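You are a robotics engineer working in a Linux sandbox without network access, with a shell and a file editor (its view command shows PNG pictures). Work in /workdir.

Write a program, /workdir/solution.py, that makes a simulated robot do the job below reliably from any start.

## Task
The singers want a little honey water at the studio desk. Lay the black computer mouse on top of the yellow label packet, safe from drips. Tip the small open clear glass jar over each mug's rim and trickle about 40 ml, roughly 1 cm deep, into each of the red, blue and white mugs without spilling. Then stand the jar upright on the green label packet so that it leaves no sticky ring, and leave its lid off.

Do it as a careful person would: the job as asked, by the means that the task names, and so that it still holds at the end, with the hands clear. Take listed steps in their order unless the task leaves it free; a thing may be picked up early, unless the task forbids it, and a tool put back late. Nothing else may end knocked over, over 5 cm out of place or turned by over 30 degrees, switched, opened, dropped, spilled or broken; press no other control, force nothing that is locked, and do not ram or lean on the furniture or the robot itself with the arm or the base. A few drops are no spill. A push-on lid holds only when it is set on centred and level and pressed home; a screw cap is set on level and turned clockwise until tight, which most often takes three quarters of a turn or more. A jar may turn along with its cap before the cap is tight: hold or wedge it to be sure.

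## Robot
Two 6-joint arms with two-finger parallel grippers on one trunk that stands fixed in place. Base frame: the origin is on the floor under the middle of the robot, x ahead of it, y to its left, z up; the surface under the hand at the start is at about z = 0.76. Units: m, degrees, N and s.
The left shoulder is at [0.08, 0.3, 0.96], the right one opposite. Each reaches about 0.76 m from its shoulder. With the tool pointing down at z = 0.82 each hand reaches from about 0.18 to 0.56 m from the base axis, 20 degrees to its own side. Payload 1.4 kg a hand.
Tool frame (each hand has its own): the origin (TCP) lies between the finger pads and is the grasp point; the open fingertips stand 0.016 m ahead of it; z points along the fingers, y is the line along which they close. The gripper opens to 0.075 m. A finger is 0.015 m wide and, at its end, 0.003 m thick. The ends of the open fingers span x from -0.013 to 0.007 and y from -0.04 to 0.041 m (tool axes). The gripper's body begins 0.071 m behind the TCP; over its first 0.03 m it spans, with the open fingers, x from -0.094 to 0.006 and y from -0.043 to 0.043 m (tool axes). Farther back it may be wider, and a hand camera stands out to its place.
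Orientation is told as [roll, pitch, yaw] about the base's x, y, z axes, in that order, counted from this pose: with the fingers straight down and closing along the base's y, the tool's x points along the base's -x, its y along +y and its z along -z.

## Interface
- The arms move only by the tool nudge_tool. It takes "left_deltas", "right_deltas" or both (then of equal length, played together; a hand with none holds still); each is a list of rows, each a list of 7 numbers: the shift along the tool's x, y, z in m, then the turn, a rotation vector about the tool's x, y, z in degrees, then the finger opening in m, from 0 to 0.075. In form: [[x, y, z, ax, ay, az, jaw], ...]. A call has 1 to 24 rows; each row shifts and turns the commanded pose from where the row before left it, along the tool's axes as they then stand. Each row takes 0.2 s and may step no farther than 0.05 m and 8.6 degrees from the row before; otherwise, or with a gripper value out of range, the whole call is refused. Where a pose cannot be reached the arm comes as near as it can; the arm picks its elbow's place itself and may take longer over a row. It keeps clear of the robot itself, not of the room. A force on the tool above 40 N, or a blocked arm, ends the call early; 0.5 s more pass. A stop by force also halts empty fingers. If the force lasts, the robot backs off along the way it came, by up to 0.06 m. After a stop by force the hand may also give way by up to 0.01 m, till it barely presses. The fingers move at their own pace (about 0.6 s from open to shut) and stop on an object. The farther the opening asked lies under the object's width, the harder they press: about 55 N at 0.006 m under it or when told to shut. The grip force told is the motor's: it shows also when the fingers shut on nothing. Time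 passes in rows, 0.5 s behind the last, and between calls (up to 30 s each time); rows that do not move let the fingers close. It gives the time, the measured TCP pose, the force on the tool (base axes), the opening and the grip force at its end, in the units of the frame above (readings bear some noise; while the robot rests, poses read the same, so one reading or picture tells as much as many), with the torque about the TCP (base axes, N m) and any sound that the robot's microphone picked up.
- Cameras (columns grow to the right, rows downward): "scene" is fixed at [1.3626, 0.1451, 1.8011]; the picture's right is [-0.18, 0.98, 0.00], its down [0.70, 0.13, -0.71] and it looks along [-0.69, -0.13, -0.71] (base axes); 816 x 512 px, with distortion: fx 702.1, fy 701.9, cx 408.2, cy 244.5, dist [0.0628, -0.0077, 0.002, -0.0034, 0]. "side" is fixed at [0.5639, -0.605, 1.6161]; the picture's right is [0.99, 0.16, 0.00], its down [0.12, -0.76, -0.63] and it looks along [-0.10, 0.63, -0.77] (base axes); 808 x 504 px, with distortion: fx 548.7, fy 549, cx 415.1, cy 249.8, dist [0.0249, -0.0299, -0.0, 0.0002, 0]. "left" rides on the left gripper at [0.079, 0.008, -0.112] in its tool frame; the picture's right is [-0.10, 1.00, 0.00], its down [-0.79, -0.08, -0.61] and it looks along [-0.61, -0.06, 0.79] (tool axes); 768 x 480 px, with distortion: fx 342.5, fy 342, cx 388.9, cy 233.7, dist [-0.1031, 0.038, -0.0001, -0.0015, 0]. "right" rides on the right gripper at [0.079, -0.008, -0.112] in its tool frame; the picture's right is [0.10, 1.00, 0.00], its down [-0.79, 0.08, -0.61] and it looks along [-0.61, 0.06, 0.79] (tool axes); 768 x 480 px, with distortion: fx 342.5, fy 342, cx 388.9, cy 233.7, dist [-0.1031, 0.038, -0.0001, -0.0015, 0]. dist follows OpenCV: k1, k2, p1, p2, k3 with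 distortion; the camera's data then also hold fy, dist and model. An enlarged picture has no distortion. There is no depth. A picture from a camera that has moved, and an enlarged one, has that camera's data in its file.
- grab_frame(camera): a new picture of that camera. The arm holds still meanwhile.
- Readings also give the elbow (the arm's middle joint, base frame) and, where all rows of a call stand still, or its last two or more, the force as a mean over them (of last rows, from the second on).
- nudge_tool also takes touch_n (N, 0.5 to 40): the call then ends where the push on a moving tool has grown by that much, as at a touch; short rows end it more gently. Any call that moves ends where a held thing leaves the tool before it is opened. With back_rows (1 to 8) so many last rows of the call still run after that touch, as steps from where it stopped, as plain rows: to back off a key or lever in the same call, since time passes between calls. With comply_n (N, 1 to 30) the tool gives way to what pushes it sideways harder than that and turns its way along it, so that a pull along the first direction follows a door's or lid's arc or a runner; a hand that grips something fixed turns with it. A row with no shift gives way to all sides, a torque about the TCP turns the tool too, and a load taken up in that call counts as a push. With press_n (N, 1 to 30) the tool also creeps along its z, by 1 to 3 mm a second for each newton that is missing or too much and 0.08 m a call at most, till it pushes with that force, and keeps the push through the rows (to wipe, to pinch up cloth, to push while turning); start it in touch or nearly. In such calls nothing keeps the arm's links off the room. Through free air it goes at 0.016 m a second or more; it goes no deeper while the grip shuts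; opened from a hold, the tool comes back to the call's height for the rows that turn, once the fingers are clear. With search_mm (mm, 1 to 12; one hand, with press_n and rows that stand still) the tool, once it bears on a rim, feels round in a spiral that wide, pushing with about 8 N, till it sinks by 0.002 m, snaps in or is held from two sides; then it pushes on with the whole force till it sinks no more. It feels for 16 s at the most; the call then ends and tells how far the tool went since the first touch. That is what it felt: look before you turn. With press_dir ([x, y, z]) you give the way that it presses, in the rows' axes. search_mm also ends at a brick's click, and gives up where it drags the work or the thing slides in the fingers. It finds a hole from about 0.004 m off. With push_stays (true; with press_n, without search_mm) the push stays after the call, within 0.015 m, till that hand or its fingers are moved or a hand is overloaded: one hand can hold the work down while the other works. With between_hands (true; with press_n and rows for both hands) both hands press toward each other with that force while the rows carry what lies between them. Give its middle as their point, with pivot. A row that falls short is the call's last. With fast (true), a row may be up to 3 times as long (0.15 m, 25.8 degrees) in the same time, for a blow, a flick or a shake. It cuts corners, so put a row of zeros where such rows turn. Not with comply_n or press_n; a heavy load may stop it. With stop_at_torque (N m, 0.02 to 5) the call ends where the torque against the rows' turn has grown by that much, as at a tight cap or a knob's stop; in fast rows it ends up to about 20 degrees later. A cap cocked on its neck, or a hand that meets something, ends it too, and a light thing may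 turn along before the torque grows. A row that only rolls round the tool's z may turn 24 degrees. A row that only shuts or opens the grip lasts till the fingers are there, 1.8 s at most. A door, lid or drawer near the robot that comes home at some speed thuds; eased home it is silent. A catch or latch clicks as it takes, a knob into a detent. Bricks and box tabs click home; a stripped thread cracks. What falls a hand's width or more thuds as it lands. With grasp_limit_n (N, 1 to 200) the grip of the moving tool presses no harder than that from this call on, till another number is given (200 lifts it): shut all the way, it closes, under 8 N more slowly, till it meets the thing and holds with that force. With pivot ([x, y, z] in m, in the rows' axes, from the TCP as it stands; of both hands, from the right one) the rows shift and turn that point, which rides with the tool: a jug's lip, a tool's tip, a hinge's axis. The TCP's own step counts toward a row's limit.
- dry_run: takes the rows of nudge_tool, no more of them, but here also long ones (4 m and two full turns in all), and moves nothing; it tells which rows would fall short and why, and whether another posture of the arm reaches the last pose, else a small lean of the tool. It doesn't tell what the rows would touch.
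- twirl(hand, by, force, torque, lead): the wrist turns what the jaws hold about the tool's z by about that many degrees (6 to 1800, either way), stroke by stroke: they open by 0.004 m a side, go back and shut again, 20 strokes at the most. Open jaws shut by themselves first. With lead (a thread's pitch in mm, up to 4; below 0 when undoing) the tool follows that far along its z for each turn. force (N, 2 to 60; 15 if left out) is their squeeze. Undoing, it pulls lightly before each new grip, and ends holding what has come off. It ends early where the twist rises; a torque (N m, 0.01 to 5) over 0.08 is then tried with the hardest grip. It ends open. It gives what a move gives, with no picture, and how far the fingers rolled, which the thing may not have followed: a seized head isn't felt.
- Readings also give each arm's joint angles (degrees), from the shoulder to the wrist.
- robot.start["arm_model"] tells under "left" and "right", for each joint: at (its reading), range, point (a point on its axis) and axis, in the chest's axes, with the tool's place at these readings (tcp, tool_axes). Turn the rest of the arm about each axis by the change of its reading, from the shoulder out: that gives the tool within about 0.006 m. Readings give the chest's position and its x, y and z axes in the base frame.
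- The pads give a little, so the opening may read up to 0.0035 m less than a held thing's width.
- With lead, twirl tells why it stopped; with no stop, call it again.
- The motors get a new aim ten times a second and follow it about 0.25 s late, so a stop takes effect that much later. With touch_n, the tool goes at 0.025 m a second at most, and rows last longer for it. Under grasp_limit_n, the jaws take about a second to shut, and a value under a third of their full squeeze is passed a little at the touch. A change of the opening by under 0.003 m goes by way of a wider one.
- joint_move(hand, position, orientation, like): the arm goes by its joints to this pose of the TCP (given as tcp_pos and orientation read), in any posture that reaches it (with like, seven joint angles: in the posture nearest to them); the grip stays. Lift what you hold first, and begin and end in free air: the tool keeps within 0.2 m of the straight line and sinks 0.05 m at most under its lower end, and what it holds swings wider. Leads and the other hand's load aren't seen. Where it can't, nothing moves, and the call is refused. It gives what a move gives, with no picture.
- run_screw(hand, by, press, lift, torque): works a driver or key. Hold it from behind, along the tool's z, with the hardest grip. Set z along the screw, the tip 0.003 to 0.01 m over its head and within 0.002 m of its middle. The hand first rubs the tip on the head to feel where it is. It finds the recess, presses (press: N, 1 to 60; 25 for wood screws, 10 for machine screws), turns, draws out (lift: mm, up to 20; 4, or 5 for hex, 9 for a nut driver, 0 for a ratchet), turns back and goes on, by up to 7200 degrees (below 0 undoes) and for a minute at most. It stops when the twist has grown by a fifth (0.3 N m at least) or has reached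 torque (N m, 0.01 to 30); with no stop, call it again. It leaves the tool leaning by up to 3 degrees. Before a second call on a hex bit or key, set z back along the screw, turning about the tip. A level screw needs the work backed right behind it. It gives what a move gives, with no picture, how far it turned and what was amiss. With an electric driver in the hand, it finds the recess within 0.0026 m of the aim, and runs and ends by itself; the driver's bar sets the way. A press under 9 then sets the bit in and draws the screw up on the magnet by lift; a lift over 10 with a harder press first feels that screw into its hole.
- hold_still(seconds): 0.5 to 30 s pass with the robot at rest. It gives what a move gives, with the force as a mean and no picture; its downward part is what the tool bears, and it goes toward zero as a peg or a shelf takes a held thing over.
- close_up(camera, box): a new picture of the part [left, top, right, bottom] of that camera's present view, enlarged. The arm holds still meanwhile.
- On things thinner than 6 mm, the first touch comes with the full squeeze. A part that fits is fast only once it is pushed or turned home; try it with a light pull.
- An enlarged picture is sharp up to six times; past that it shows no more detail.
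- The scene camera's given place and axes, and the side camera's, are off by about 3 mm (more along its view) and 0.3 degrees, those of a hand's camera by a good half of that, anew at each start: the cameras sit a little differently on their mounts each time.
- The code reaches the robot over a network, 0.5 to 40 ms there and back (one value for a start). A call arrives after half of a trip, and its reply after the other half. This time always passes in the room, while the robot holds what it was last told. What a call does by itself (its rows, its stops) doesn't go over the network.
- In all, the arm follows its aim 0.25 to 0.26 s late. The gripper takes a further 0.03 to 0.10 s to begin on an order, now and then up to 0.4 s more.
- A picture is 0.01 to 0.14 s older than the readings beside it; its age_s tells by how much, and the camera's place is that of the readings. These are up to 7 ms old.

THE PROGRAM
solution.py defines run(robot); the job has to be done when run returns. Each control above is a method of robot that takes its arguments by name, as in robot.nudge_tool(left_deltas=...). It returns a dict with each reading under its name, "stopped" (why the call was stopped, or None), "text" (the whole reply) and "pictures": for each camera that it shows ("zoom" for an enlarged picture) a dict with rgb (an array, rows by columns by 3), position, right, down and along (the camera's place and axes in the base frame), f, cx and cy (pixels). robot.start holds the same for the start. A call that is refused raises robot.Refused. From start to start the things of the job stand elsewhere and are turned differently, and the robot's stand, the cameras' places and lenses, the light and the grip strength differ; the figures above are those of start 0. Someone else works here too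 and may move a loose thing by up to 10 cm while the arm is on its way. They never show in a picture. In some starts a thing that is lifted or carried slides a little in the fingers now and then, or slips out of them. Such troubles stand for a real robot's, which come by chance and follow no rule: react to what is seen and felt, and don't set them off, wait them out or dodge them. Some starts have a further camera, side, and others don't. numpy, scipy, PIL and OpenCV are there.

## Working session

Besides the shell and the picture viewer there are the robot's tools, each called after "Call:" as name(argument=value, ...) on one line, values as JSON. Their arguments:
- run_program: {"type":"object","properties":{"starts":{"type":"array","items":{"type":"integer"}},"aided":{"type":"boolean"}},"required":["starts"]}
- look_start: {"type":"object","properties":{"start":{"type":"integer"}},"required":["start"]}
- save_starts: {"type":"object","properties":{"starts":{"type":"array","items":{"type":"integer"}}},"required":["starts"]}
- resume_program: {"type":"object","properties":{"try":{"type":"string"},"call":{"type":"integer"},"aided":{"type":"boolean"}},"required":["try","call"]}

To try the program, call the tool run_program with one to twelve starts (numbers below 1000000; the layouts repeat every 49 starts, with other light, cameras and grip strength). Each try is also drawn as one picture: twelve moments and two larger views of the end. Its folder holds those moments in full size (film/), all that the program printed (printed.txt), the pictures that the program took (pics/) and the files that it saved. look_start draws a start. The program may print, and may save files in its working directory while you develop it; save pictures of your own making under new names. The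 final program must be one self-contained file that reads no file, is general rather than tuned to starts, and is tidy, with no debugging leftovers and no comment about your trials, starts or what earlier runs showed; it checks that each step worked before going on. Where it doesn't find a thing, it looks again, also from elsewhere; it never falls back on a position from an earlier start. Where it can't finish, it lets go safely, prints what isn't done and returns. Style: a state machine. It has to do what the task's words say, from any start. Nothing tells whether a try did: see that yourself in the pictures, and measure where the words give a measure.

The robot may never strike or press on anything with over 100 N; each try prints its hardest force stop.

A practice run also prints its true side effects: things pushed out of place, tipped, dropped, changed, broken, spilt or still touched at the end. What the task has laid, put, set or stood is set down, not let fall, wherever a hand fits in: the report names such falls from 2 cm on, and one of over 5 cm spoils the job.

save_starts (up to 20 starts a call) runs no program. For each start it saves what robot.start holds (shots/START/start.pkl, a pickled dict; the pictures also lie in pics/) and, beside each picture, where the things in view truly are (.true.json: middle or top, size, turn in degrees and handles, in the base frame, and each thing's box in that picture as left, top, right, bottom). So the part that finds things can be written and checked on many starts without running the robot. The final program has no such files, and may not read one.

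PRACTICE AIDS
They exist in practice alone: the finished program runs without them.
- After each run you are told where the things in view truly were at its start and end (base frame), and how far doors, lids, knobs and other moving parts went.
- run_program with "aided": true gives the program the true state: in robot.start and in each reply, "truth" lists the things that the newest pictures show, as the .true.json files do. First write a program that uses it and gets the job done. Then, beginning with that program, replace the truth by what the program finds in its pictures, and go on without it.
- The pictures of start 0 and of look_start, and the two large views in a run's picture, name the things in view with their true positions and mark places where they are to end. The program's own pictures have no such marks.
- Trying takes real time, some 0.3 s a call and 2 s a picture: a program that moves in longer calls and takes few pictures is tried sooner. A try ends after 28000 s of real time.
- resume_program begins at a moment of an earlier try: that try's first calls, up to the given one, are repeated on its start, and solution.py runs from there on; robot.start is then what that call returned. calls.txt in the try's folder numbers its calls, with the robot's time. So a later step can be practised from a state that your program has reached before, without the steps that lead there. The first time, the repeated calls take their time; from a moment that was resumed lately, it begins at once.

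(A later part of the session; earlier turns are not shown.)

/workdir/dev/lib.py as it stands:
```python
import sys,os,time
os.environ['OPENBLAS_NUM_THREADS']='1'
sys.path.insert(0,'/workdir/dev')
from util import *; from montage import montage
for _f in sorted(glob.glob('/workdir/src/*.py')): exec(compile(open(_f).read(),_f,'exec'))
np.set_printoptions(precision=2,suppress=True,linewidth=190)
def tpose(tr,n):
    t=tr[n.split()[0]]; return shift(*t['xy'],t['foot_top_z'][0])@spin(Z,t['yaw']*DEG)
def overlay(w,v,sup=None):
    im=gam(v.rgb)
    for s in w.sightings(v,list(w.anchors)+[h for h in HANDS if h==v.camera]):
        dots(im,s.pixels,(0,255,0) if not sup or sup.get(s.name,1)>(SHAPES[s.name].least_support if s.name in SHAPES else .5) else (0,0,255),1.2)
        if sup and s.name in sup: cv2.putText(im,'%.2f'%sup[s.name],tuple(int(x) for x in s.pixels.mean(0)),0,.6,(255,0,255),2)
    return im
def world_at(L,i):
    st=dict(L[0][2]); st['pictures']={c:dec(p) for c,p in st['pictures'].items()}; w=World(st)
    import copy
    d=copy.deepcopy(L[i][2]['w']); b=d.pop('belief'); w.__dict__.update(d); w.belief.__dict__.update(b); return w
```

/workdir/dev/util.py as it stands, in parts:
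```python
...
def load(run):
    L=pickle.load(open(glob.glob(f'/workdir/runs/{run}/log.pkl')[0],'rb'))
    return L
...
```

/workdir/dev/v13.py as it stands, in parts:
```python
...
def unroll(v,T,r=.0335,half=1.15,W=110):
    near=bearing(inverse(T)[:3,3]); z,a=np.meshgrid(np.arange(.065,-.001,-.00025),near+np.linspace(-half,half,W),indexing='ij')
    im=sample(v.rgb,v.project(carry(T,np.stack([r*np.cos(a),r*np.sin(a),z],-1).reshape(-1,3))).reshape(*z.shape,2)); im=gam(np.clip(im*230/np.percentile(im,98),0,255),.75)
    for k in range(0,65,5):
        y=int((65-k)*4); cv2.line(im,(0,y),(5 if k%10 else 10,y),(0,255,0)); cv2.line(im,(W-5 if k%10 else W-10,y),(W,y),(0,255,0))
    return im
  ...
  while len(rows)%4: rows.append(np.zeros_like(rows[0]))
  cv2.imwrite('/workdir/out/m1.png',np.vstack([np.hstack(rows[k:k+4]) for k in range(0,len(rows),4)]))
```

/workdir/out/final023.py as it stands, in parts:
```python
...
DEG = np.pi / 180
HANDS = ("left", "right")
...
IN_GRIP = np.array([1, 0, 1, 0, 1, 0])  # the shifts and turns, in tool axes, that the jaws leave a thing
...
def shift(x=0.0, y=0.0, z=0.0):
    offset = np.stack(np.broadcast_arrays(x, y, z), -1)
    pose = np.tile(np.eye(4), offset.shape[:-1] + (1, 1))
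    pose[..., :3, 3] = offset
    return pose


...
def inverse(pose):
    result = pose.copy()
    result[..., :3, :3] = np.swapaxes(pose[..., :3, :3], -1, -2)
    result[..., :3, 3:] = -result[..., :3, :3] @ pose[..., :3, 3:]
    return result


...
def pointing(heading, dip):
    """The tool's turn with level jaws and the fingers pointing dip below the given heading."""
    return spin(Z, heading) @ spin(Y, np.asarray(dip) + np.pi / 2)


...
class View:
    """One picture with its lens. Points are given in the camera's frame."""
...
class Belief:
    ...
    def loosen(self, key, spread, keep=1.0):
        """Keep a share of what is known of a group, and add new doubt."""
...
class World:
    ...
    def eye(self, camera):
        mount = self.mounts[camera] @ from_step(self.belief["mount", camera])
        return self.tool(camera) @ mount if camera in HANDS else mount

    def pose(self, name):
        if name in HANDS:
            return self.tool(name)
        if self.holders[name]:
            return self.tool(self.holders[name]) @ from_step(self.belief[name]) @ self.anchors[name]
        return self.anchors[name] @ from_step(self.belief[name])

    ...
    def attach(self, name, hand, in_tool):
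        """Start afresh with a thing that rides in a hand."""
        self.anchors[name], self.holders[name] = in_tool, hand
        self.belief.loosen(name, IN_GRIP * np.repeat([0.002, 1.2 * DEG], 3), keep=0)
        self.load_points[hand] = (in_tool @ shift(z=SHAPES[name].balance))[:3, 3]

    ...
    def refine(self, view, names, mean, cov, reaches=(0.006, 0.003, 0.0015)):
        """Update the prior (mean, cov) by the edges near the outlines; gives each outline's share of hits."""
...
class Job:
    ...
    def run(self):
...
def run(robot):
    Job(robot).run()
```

```bash
cd /workdir; grep -n -A16 'def take_readings' src/d_world.py; grep -n -A8 'def eye' src/d_world.py; grep -n -A9 'def attach' src/d_world.py; grep -n -A3 'def refine' src/d_world.py; sed -n '/^class View/,/def project/p' src/c_view.py; cat runs/023_start36/pics/093_right.json | tr -d ' \n'
```

```text
69:    def take_readings(self, reply):
70-        for hand in HANDS:
71-            joints = self.chains[hand].solve(read_pose(reply, hand))[0]
72-            keep = np.exp(-np.linalg.norm(joints - self.joints.get(hand, joints)) / PLAY_TRAVEL)
73-            self.belief.loosen(("play", hand), ARM_ERRORS["play"] * np.sqrt(1 - keep ** 2), keep)
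74-            self.joints[hand], self.openings[hand] = joints, reply[hand + "_opening"]
75-
76-    # Where everything is believed to be.
77-
78-    def torques(self, hand, joints):
79-        """What the thing in a hand adds to the load on each joint."""
80-        return self.weights[hand] * self.chains[hand].levers(joints, self.load_points[hand])
81-
82-    def joint_errors(self, hand, joints):
83-        belief = self.belief
84-        return belief["offset", hand] + belief["play", hand] + belief["flex", hand] * self.torques(hand, joints)
85-
89:    def eye(self, camera):
90-        mount = self.mounts[camera] @ from_step(self.belief["mount", camera])
91-        return self.tool(camera) @ mount if camera in HANDS else mount
92-
93-    def pose(self, name):
94-        if name in HANDS:
95-            return self.tool(name)
96-        if self.holders[name]:
97-            return self.tool(self.holders[name]) @ from_step(self.belief[name]) @ self.anchors[name]
136:    def attach(self, name, hand, in_tool):
137-        """Start afresh with a thing that rides in a hand."""
138-        self.anchors[name], self.holders[name] = in_tool, hand
139-        self.belief.loosen(name, IN_GRIP * np.repeat([0.002, 1.2 * DEG], 3), keep=0)
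140-        self.load_points[hand] = (in_tool @ shift(z=SHAPES[name].balance))[:3, 3]
141-
142-    def forget(self, name):
143-        self.anchors.pop(name, None)
144-
145-    # What a camera should see.
240:    def refine(self, view, names, mean, cov, reaches=(0.006, 0.003, 0.0015)):
241-        """Update the prior (mean, cov) by the edges near the outlines; gives each outline's share of hits."""
242-        belief, support = self.belief, {}
243-        belief.cov = cov
class View:
    """One picture with its lens. Points are given in the camera's frame."""

    def __init__(self, camera, picture):
        self.camera = camera
        self.rgb = np.asarray(picture["rgb"], np.float32)
        self.size = np.array(self.rgb.shape[1::-1])
        self.focal = np.array([picture["f"], picture.get("fy", picture["f"])])
        self.centre = np.array([picture["cx"], picture["cy"]]) - 0.5
        self.distortion = picture.get("dist", np.zeros(5))
        self.blurred, self.grains, self.tints = {}, {}, {}

    def project(self, points):
{"position":[0.3864,-0.1359,0.9121],"right":[-0.2394,0.9672,-0.0851],"down":[-0.215,0.0327,0.976],"along":[0.9468,0.252,0.2001],"f":342.5,"cx":388.9,"cy":233.7,"fy":342.0,"dist":[-0.1031,0.038,-0.0001,-0.0015,0],"model":"radial","age_s":0.079}
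```

```bash
cd /workdir; cat > dev/v20.py <<'E'
# amounts in runs without a log: jar level before/after each pour (hand camera)
from lib import *
from v13 import unroll
st=pickle.load(open('/workdir/shots/0/start.pkl','rb'))
def one(run):
    F=sorted(glob.glob(f'/workdir/runs/{run}/pics/*.png')); tiles=[]; want=True
    for a,f in zip(F,F[1:]):
        h=f.split('_')[-1][:-4]
        if h not in HANDS or 'zoom' not in a: continue
        p=json.load(open(f[:-3]+'json')); w=World(st); R=np.array([p['right'],p['down'],p['along']]).T@w.mounts[h][:3,:3].T; dip=np.arcsin(-R[2,2])
        if abs(R[2,1])>.5: want=True; continue
        if not want or dip>46*DEG or p['position'][2]<.87: continue
        p['rgb']=cv2.imread(f)[...,::-1]; v=View(h,p); best=(-1,)
        for z in np.arange(.038,.064,.004):
            w=World(st); w.openings[h]=.068; w.attach('jar',h,inverse(shift(z=z)@pointing(0,dip)@shift(z=-.004))); w.belief.loosen('jar',IN_GRIP*np.repeat([.003,0],3))
            s=w.refine(v,['jar'],w.belief.mean.copy(),w.belief.cov).get('jar',0)
            if s>best[0]: best=(s,inverse(w.eye(h))@w.pose('jar'))
        t=unroll(v,best[1],W=90); cv2.putText(t,run[9:]+':'+f.split('/')[-1][:3],(2,10),0,.36,(0,255,255)); tiles.append(t); want=False
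    tiles=tiles[:1]+tiles[1:][-3:]; tiles+=[np.zeros((264,90,3),np.uint8)]*(4-len(tiles)); row=np.hstack([np.zeros((264,22,3),np.uint8)]+[t[:264] for t in tiles])
    for k in range(10,65,10): cv2.putText(row,str(k),(2,(65-k)*4+4),0,.4,(0,255,0))
    return row
rows=[one(r) for r in sys.argv[1:]]
while len(rows)%4: rows.append(np.zeros_like(rows[0]))
cv2.imwrite('/workdir/out/m1.png',np.vstack([np.hstack(rows[k:k+4]) for k in range(0,len(rows),4)]))
E
python3 dev/v20.py 023_start{36,37,38,39,40,42,43,44,45,46} 027_start41 027_start47
```

```text
(no output)
```

View /workdir/out/m1.png

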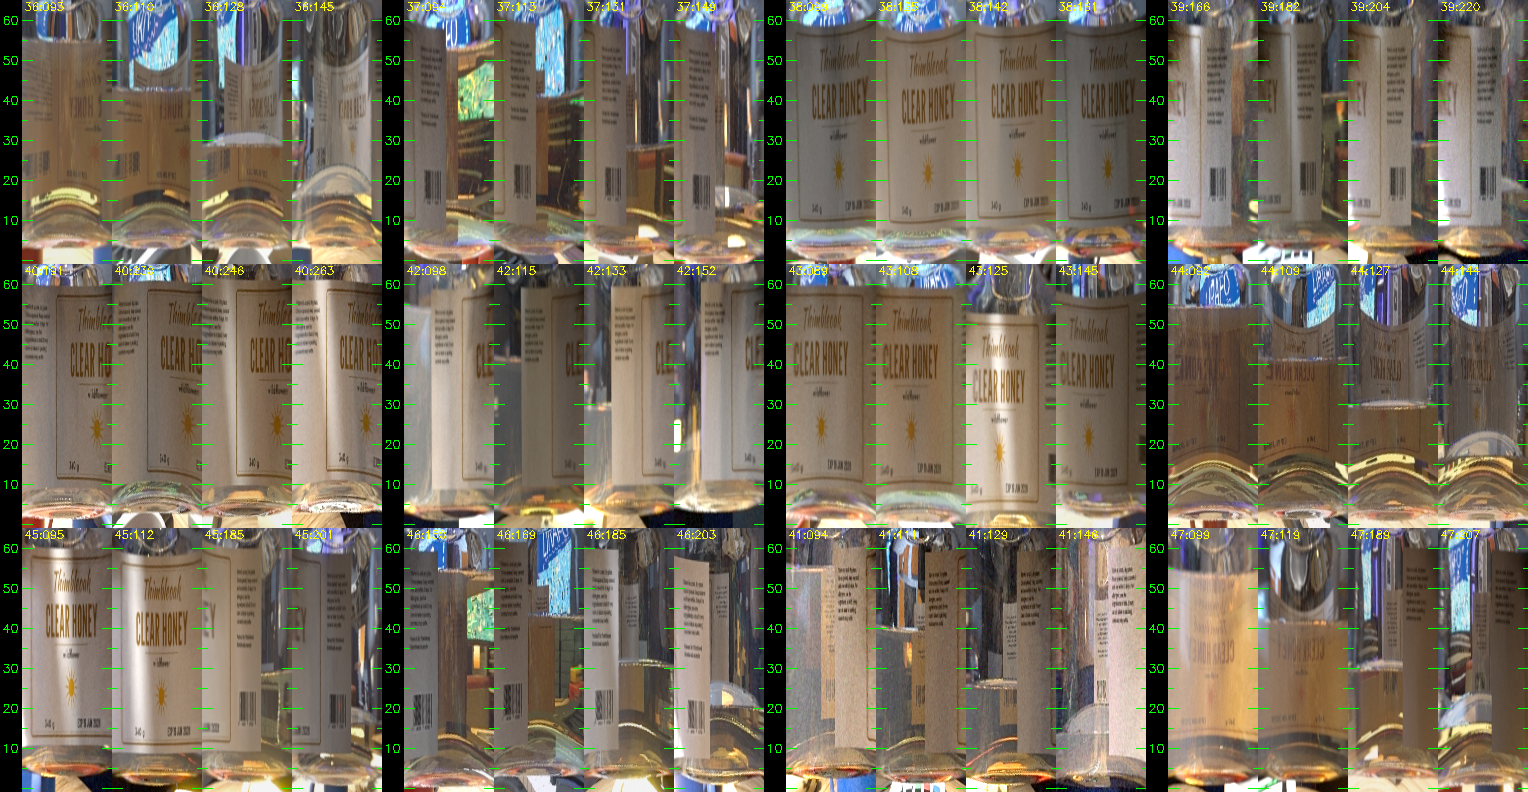

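```bash
cd /workdir; ls runs/023_start40/pics | grep png | sed 's/.png//;s/_zoom/z/;s/_left/L/;s/_right/R/;s/_scene/SC/;s/_side/SI/' | tr '\n' ' '; ls dev/*.py | tr '\n' ' '; grep -l "search" dev/t*.py dev/v*.py
```

```text
000L 000R 000SC 000SI 005L 007R 008SC 009z 010z 011z 012z 013z 014z 016z 017z 018z 019z 021z 022z 023z 024SI 025z 026z 027z 028z 030L 031z 032z 033z 034R 035z 036z 037z 040L 043R 044SC 045z 046z 047z 048SI 049z 050z 051z 052L 053z 054z 055R 056z 058z 059z 063L 067R 068z 069z 070SC 071z 072z 073z 074SI 075z 076z 077z 078L 079z 080z 081R 084L 086R 087z 089SC 090z 091z 092z 093SI 094z 095z 096z 097L 098z 099z 100z 101R 102z 103z 104z 107L 109R 110z 112SC 113z 114z 115z 116SI 117z 118z 119z 120L 121z 122SC 123SI 127L 128L 131L 133L 135L 137L 140L 147L 150L 152L 159L 163L 165R 166z 167z 168SC 169SI 172R 173R 176R 178R 180R 183R 185R 190z 191R 193R 194z 195R 197R 198z 199R 202R 203z 204R 206R 207z 208R 210R 211z 212z 213R 216R 217z 218R 220R 222R 223z 224R 229z 230R 232R 233z 234R 237R 239R 240z 241R 245z 246R 249R 250z 251R 253R 255R 256z 257R 262z 263R 265R 266z 267z 268R 270R 271z 274R 275z 276R 282R 286R 288L 289z 290z 291SC 292SI dev/base.py dev/col.py dev/e1.py dev/e10.py dev/e11.py dev/e12.py dev/e2.py dev/e3.py dev/e4.py dev/e5.py dev/e6.py dev/e7.py dev/e8.py dev/e9.py dev/ed.py dev/flow.py dev/j1.py dev/last_solution.py dev/lib.py dev/montage.py dev/proj.py dev/rec.py dev/shape.py dev/shape2.py dev/shape3.py dev/shape4.py dev/t1.py dev/t10.py dev/t11.py dev/t12.py dev/t13.py dev/t14.py dev/t15.py dev/t16.py dev/t17.py dev/t18.py dev/t19.py dev/t2.py dev/t20.py dev/t21.py dev/t22.py dev/t23.py dev/t24.py dev/t25.py dev/t26.py dev/t27.py dev/t28.py dev/t29.py dev/t3.py dev/t30.py dev/t31.py dev/t32.py dev/t33.py dev/t34.py dev/t35.py dev/t36.py dev/t37.py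 dev/t4.py dev/t5.py dev/t5b.py dev/t6.py dev/t7.py dev/t8.py dev/t9.py dev/tab.py dev/tab2.py dev/tr.py dev/util.py dev/v1.py dev/v10.py dev/v11.py dev/v12.py dev/v13.py dev/v17.py dev/v18.py dev/v19.py dev/v2.py dev/v20.py dev/v3.py dev/v4.py dev/v5.py dev/v6.py dev/v7.py dev/v8.py dev/v9.py dev/t2.py
dev/t8.py
```

View /workdir/runs/023_start40/film.png

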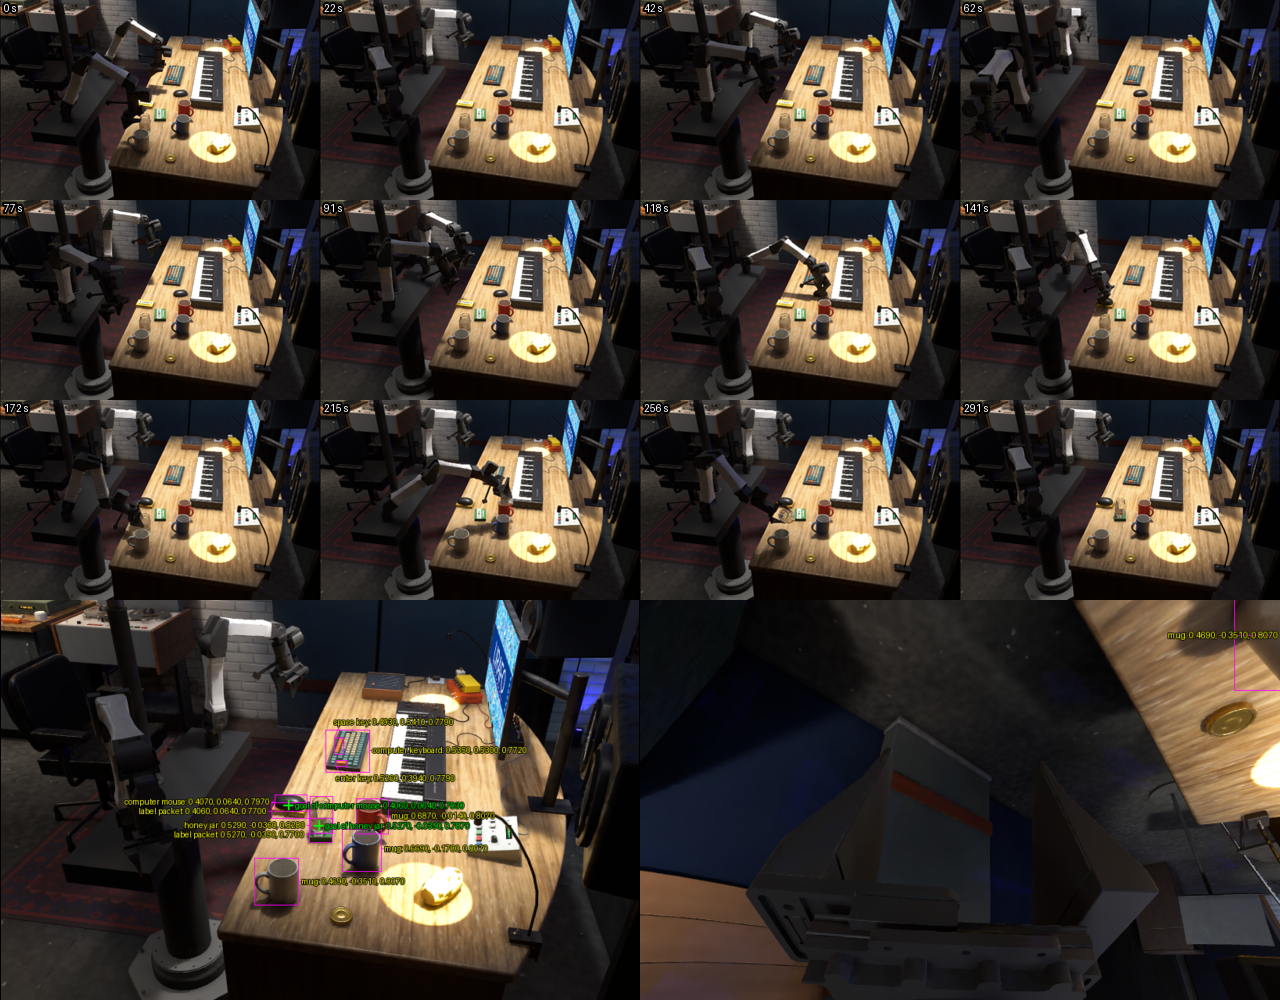

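```bash
cd /workdir; python3 - <<'E'
import cv2,numpy as np
ims=[]
for n in [13,14,16,17,18,19,21,22,23,25,26,27,28,31,45,49,53,56,113,117,121]:
    im=cv2.imread(f'runs/023_start40/pics/{n:03d}_zoom.png'); s=200/max(im.shape[:2]); im=cv2.resize(im,None,fx=s,fy=s,interpolation=cv2.INTER_AREA); t=np.zeros((200,200,3),np.uint8); t[:im.shape[0],:im.shape[1]]=im; cv2.putText(t,str(n),(3,15),0,.6,(255,0,255),2); ims.append(t)
cv2.imwrite('out/m1.png',np.vstack([np.hstack(ims[k:k+7]) for k in range(0,21,7)]))
E
sed -n '/def observe(/,/def sees_into/p;/def search/,$p' src/d_world.py
```

```text
    def observe(self, view, names):
        """Learn from a picture. Tells how well each thing shows in it (0 to 1), where it can tell."""
        def accepted(support):
            return [name for name in support if support[name] > SHAPES[name].least_support]

        belief = self.belief
        seen = sorted(self.sightings(view, names), key=lambda s: (s.name in GOALS) * 0.4 - s.share)
        if not seen:
            return {}
        names = [s.name for s in seen]
        mean, priors, trials = belief.mean.copy(), [belief.cov.copy()], []
        if view.camera in HANDS and len(names) > 1:
            belief.loosen(("play", view.camera), 3 * ARM_ERRORS["play"])
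            priors.append(belief.cov)
        for first, widened in zip(*grid(range(min(len(names), 4)), range(len(priors)))):
            belief.mean, belief.cov = mean.copy(), priors[widened]
            for name in names[first:] + names[:first]:
                self.snap(view, name)
            support = self.refine(view, names, mean, priors[widened])
            trials.append((sum(support.values()) - 0.4 * widened, support, belief.mean, priors[widened]))
            if len(accepted(support)) >= min(len(names), 3):
                break
        _, support, belief.mean, cov = max(trials, key=lambda trial: trial[0])
        support.update(self.refine(view, accepted(support), mean, cov, (0.003, 0.0015)))
        for name in set(accepted(support)) & set(MUGS):
            self.weigh_handle(view, name)
            self.weigh_colour(view, name)
        return {s.name: support.get(s.name, 0) for s in seen if s.name in accepted(support) or s.share > 0.6}

    def observe_fingers(self, view):
        self.refine(view, [view.camera], self.belief.mean.copy(), self.belief.cov)

    def weigh_handle(self, view, name):
        """Add what a picture says for and against each direction of a mug's handle."""
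        local = inverse(self.eye(view.camera)) @ self.pose(name)
        blur = int(np.clip(round(0.002 * view.focal[0] / np.linalg.norm(local[:3, 3])), 2, 8))
        outlines = [[carry(turn, part) for part in MUG.handle_outline(inverse(local @ turn)[:3, 3])]
                    for turn in MUG.handle_turns]
        points, tangents = join(*outlines)
        pixels, normals = view.trace(carry(local, points), tangents @ local[:3, :3].T)
        votes = view.agreement(pixels[None], normals, blur)[0] - 0.06
        votes[self.hidden(view, carry(self.pose(name), points), name)] = 0
        directions = np.repeat(np.arange(len(outlines)), [len(outline[0]) for outline in outlines])
        self.handles[name] += np.bincount(directions, votes, len(outlines))

    def weigh_colour(self, view, name):
        local = inverse(self.eye(view.camera)) @ self.pose(name)
        points = MUG.glaze(inverse(local)[:3, 3])
        points = points[~self.hidden(view, carry(self.pose(name), points), name)]
        if len(points):
            pixels = view.project(carry(local, points))[None]
            self.redness[name].append((view.match_colour(pixels, "red") - view.match_colour(pixels, "blue"))[0])

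    def sees_into(self, camera, mug):
    def search(self, view, name, count):
        """The free places at which the view best shows such a thing, as (score, pose)."""
        shape, colour, undo = SHAPES[name], SKINS[name], inverse(self.eye(view.camera))

        def pixels_at(spots, points):
            return view.project(np.float32(carry(undo, spots))[:, None] + np.float32(points @ undo[:3, :3].T))

        spots = np.stack(grid(np.arange(0.05, 0.92, 0.004), np.arange(-0.68, 0.72, 0.004), [DESK_Z]), 1)
        spots = spots[(np.hypot(spots[:, 0], spots[:, 1]) > 0.22) & (np.hypot(spots[:, 0], spots[:, 1]) < 0.94)]
        for other in self.standing():
            gaps = self.distance(other, spots + [0, 0, 0.01])
            if SHAPES[other] is PACKET and name in GOALS:
                spots[gaps < 0, 2] += PACKET.height
            elif not (shape is PACKET and other in GOALS):
                spots = spots[np.linalg.norm(spots[:, :2] - self.pose(other)[:2, 3], axis=1) > 0.062]
        spots = spots[view.covers(pixels_at(spots, np.array([[0, 0, shape.height / 2]]))[:, 0])]
        tiles = np.floor(spots[:, :2] / 0.06) @ [1000, 1] + spots[:, 2]
        found = []
        for tile in np.unique(tiles):
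            here = spots[tiles == tile]
            tinted = view.match_colour(pixels_at(here, arc(0.025, 0.9 * shape.height, spacing=0.012)[0]), colour)
            on_desk = view.match_colour(pixels_at(here, arc(0.085, 0, spacing=0.035)[0]), "wood")
            here = here[(on_desk > 0.15) & (tinted >= shape.least_tint)]
            if len(here) == 0:
                continue
            middle = shift(*here.mean(0))
            blur = int(np.clip(round(0.003 * view.focal[0] / (undo @ middle)[2, 3]), 2, 6))
            for turn in spin(Z, shape.turns):
                local = undo @ middle @ turn
                eye = inverse(local)[:3, 3]
                points, tangents = shape.outline(eye)
                normals = view.trace(carry(local, points), tangents @ local[:3, :3].T)[1]
                score = (view.match_outline(pixels_at(here, carry(turn, points)), normals, blur)
                         + shape.tint_weight * view.match_colour(pixels_at(here, carry(turn, shape.skin(eye))), colour))
                found.append((score.max() / (1 + shape.tint_weight), shift(*here[np.argmax(score)]) @ turn))
        best = []
        for score, pose in sorted(found, key=lambda hit: -hit[0]):
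            if len(best) < count and all(np.linalg.norm((pose - other)[:3, 3]) > 0.04 for _, other in best):
                best.append((score, pose))
        return best
```

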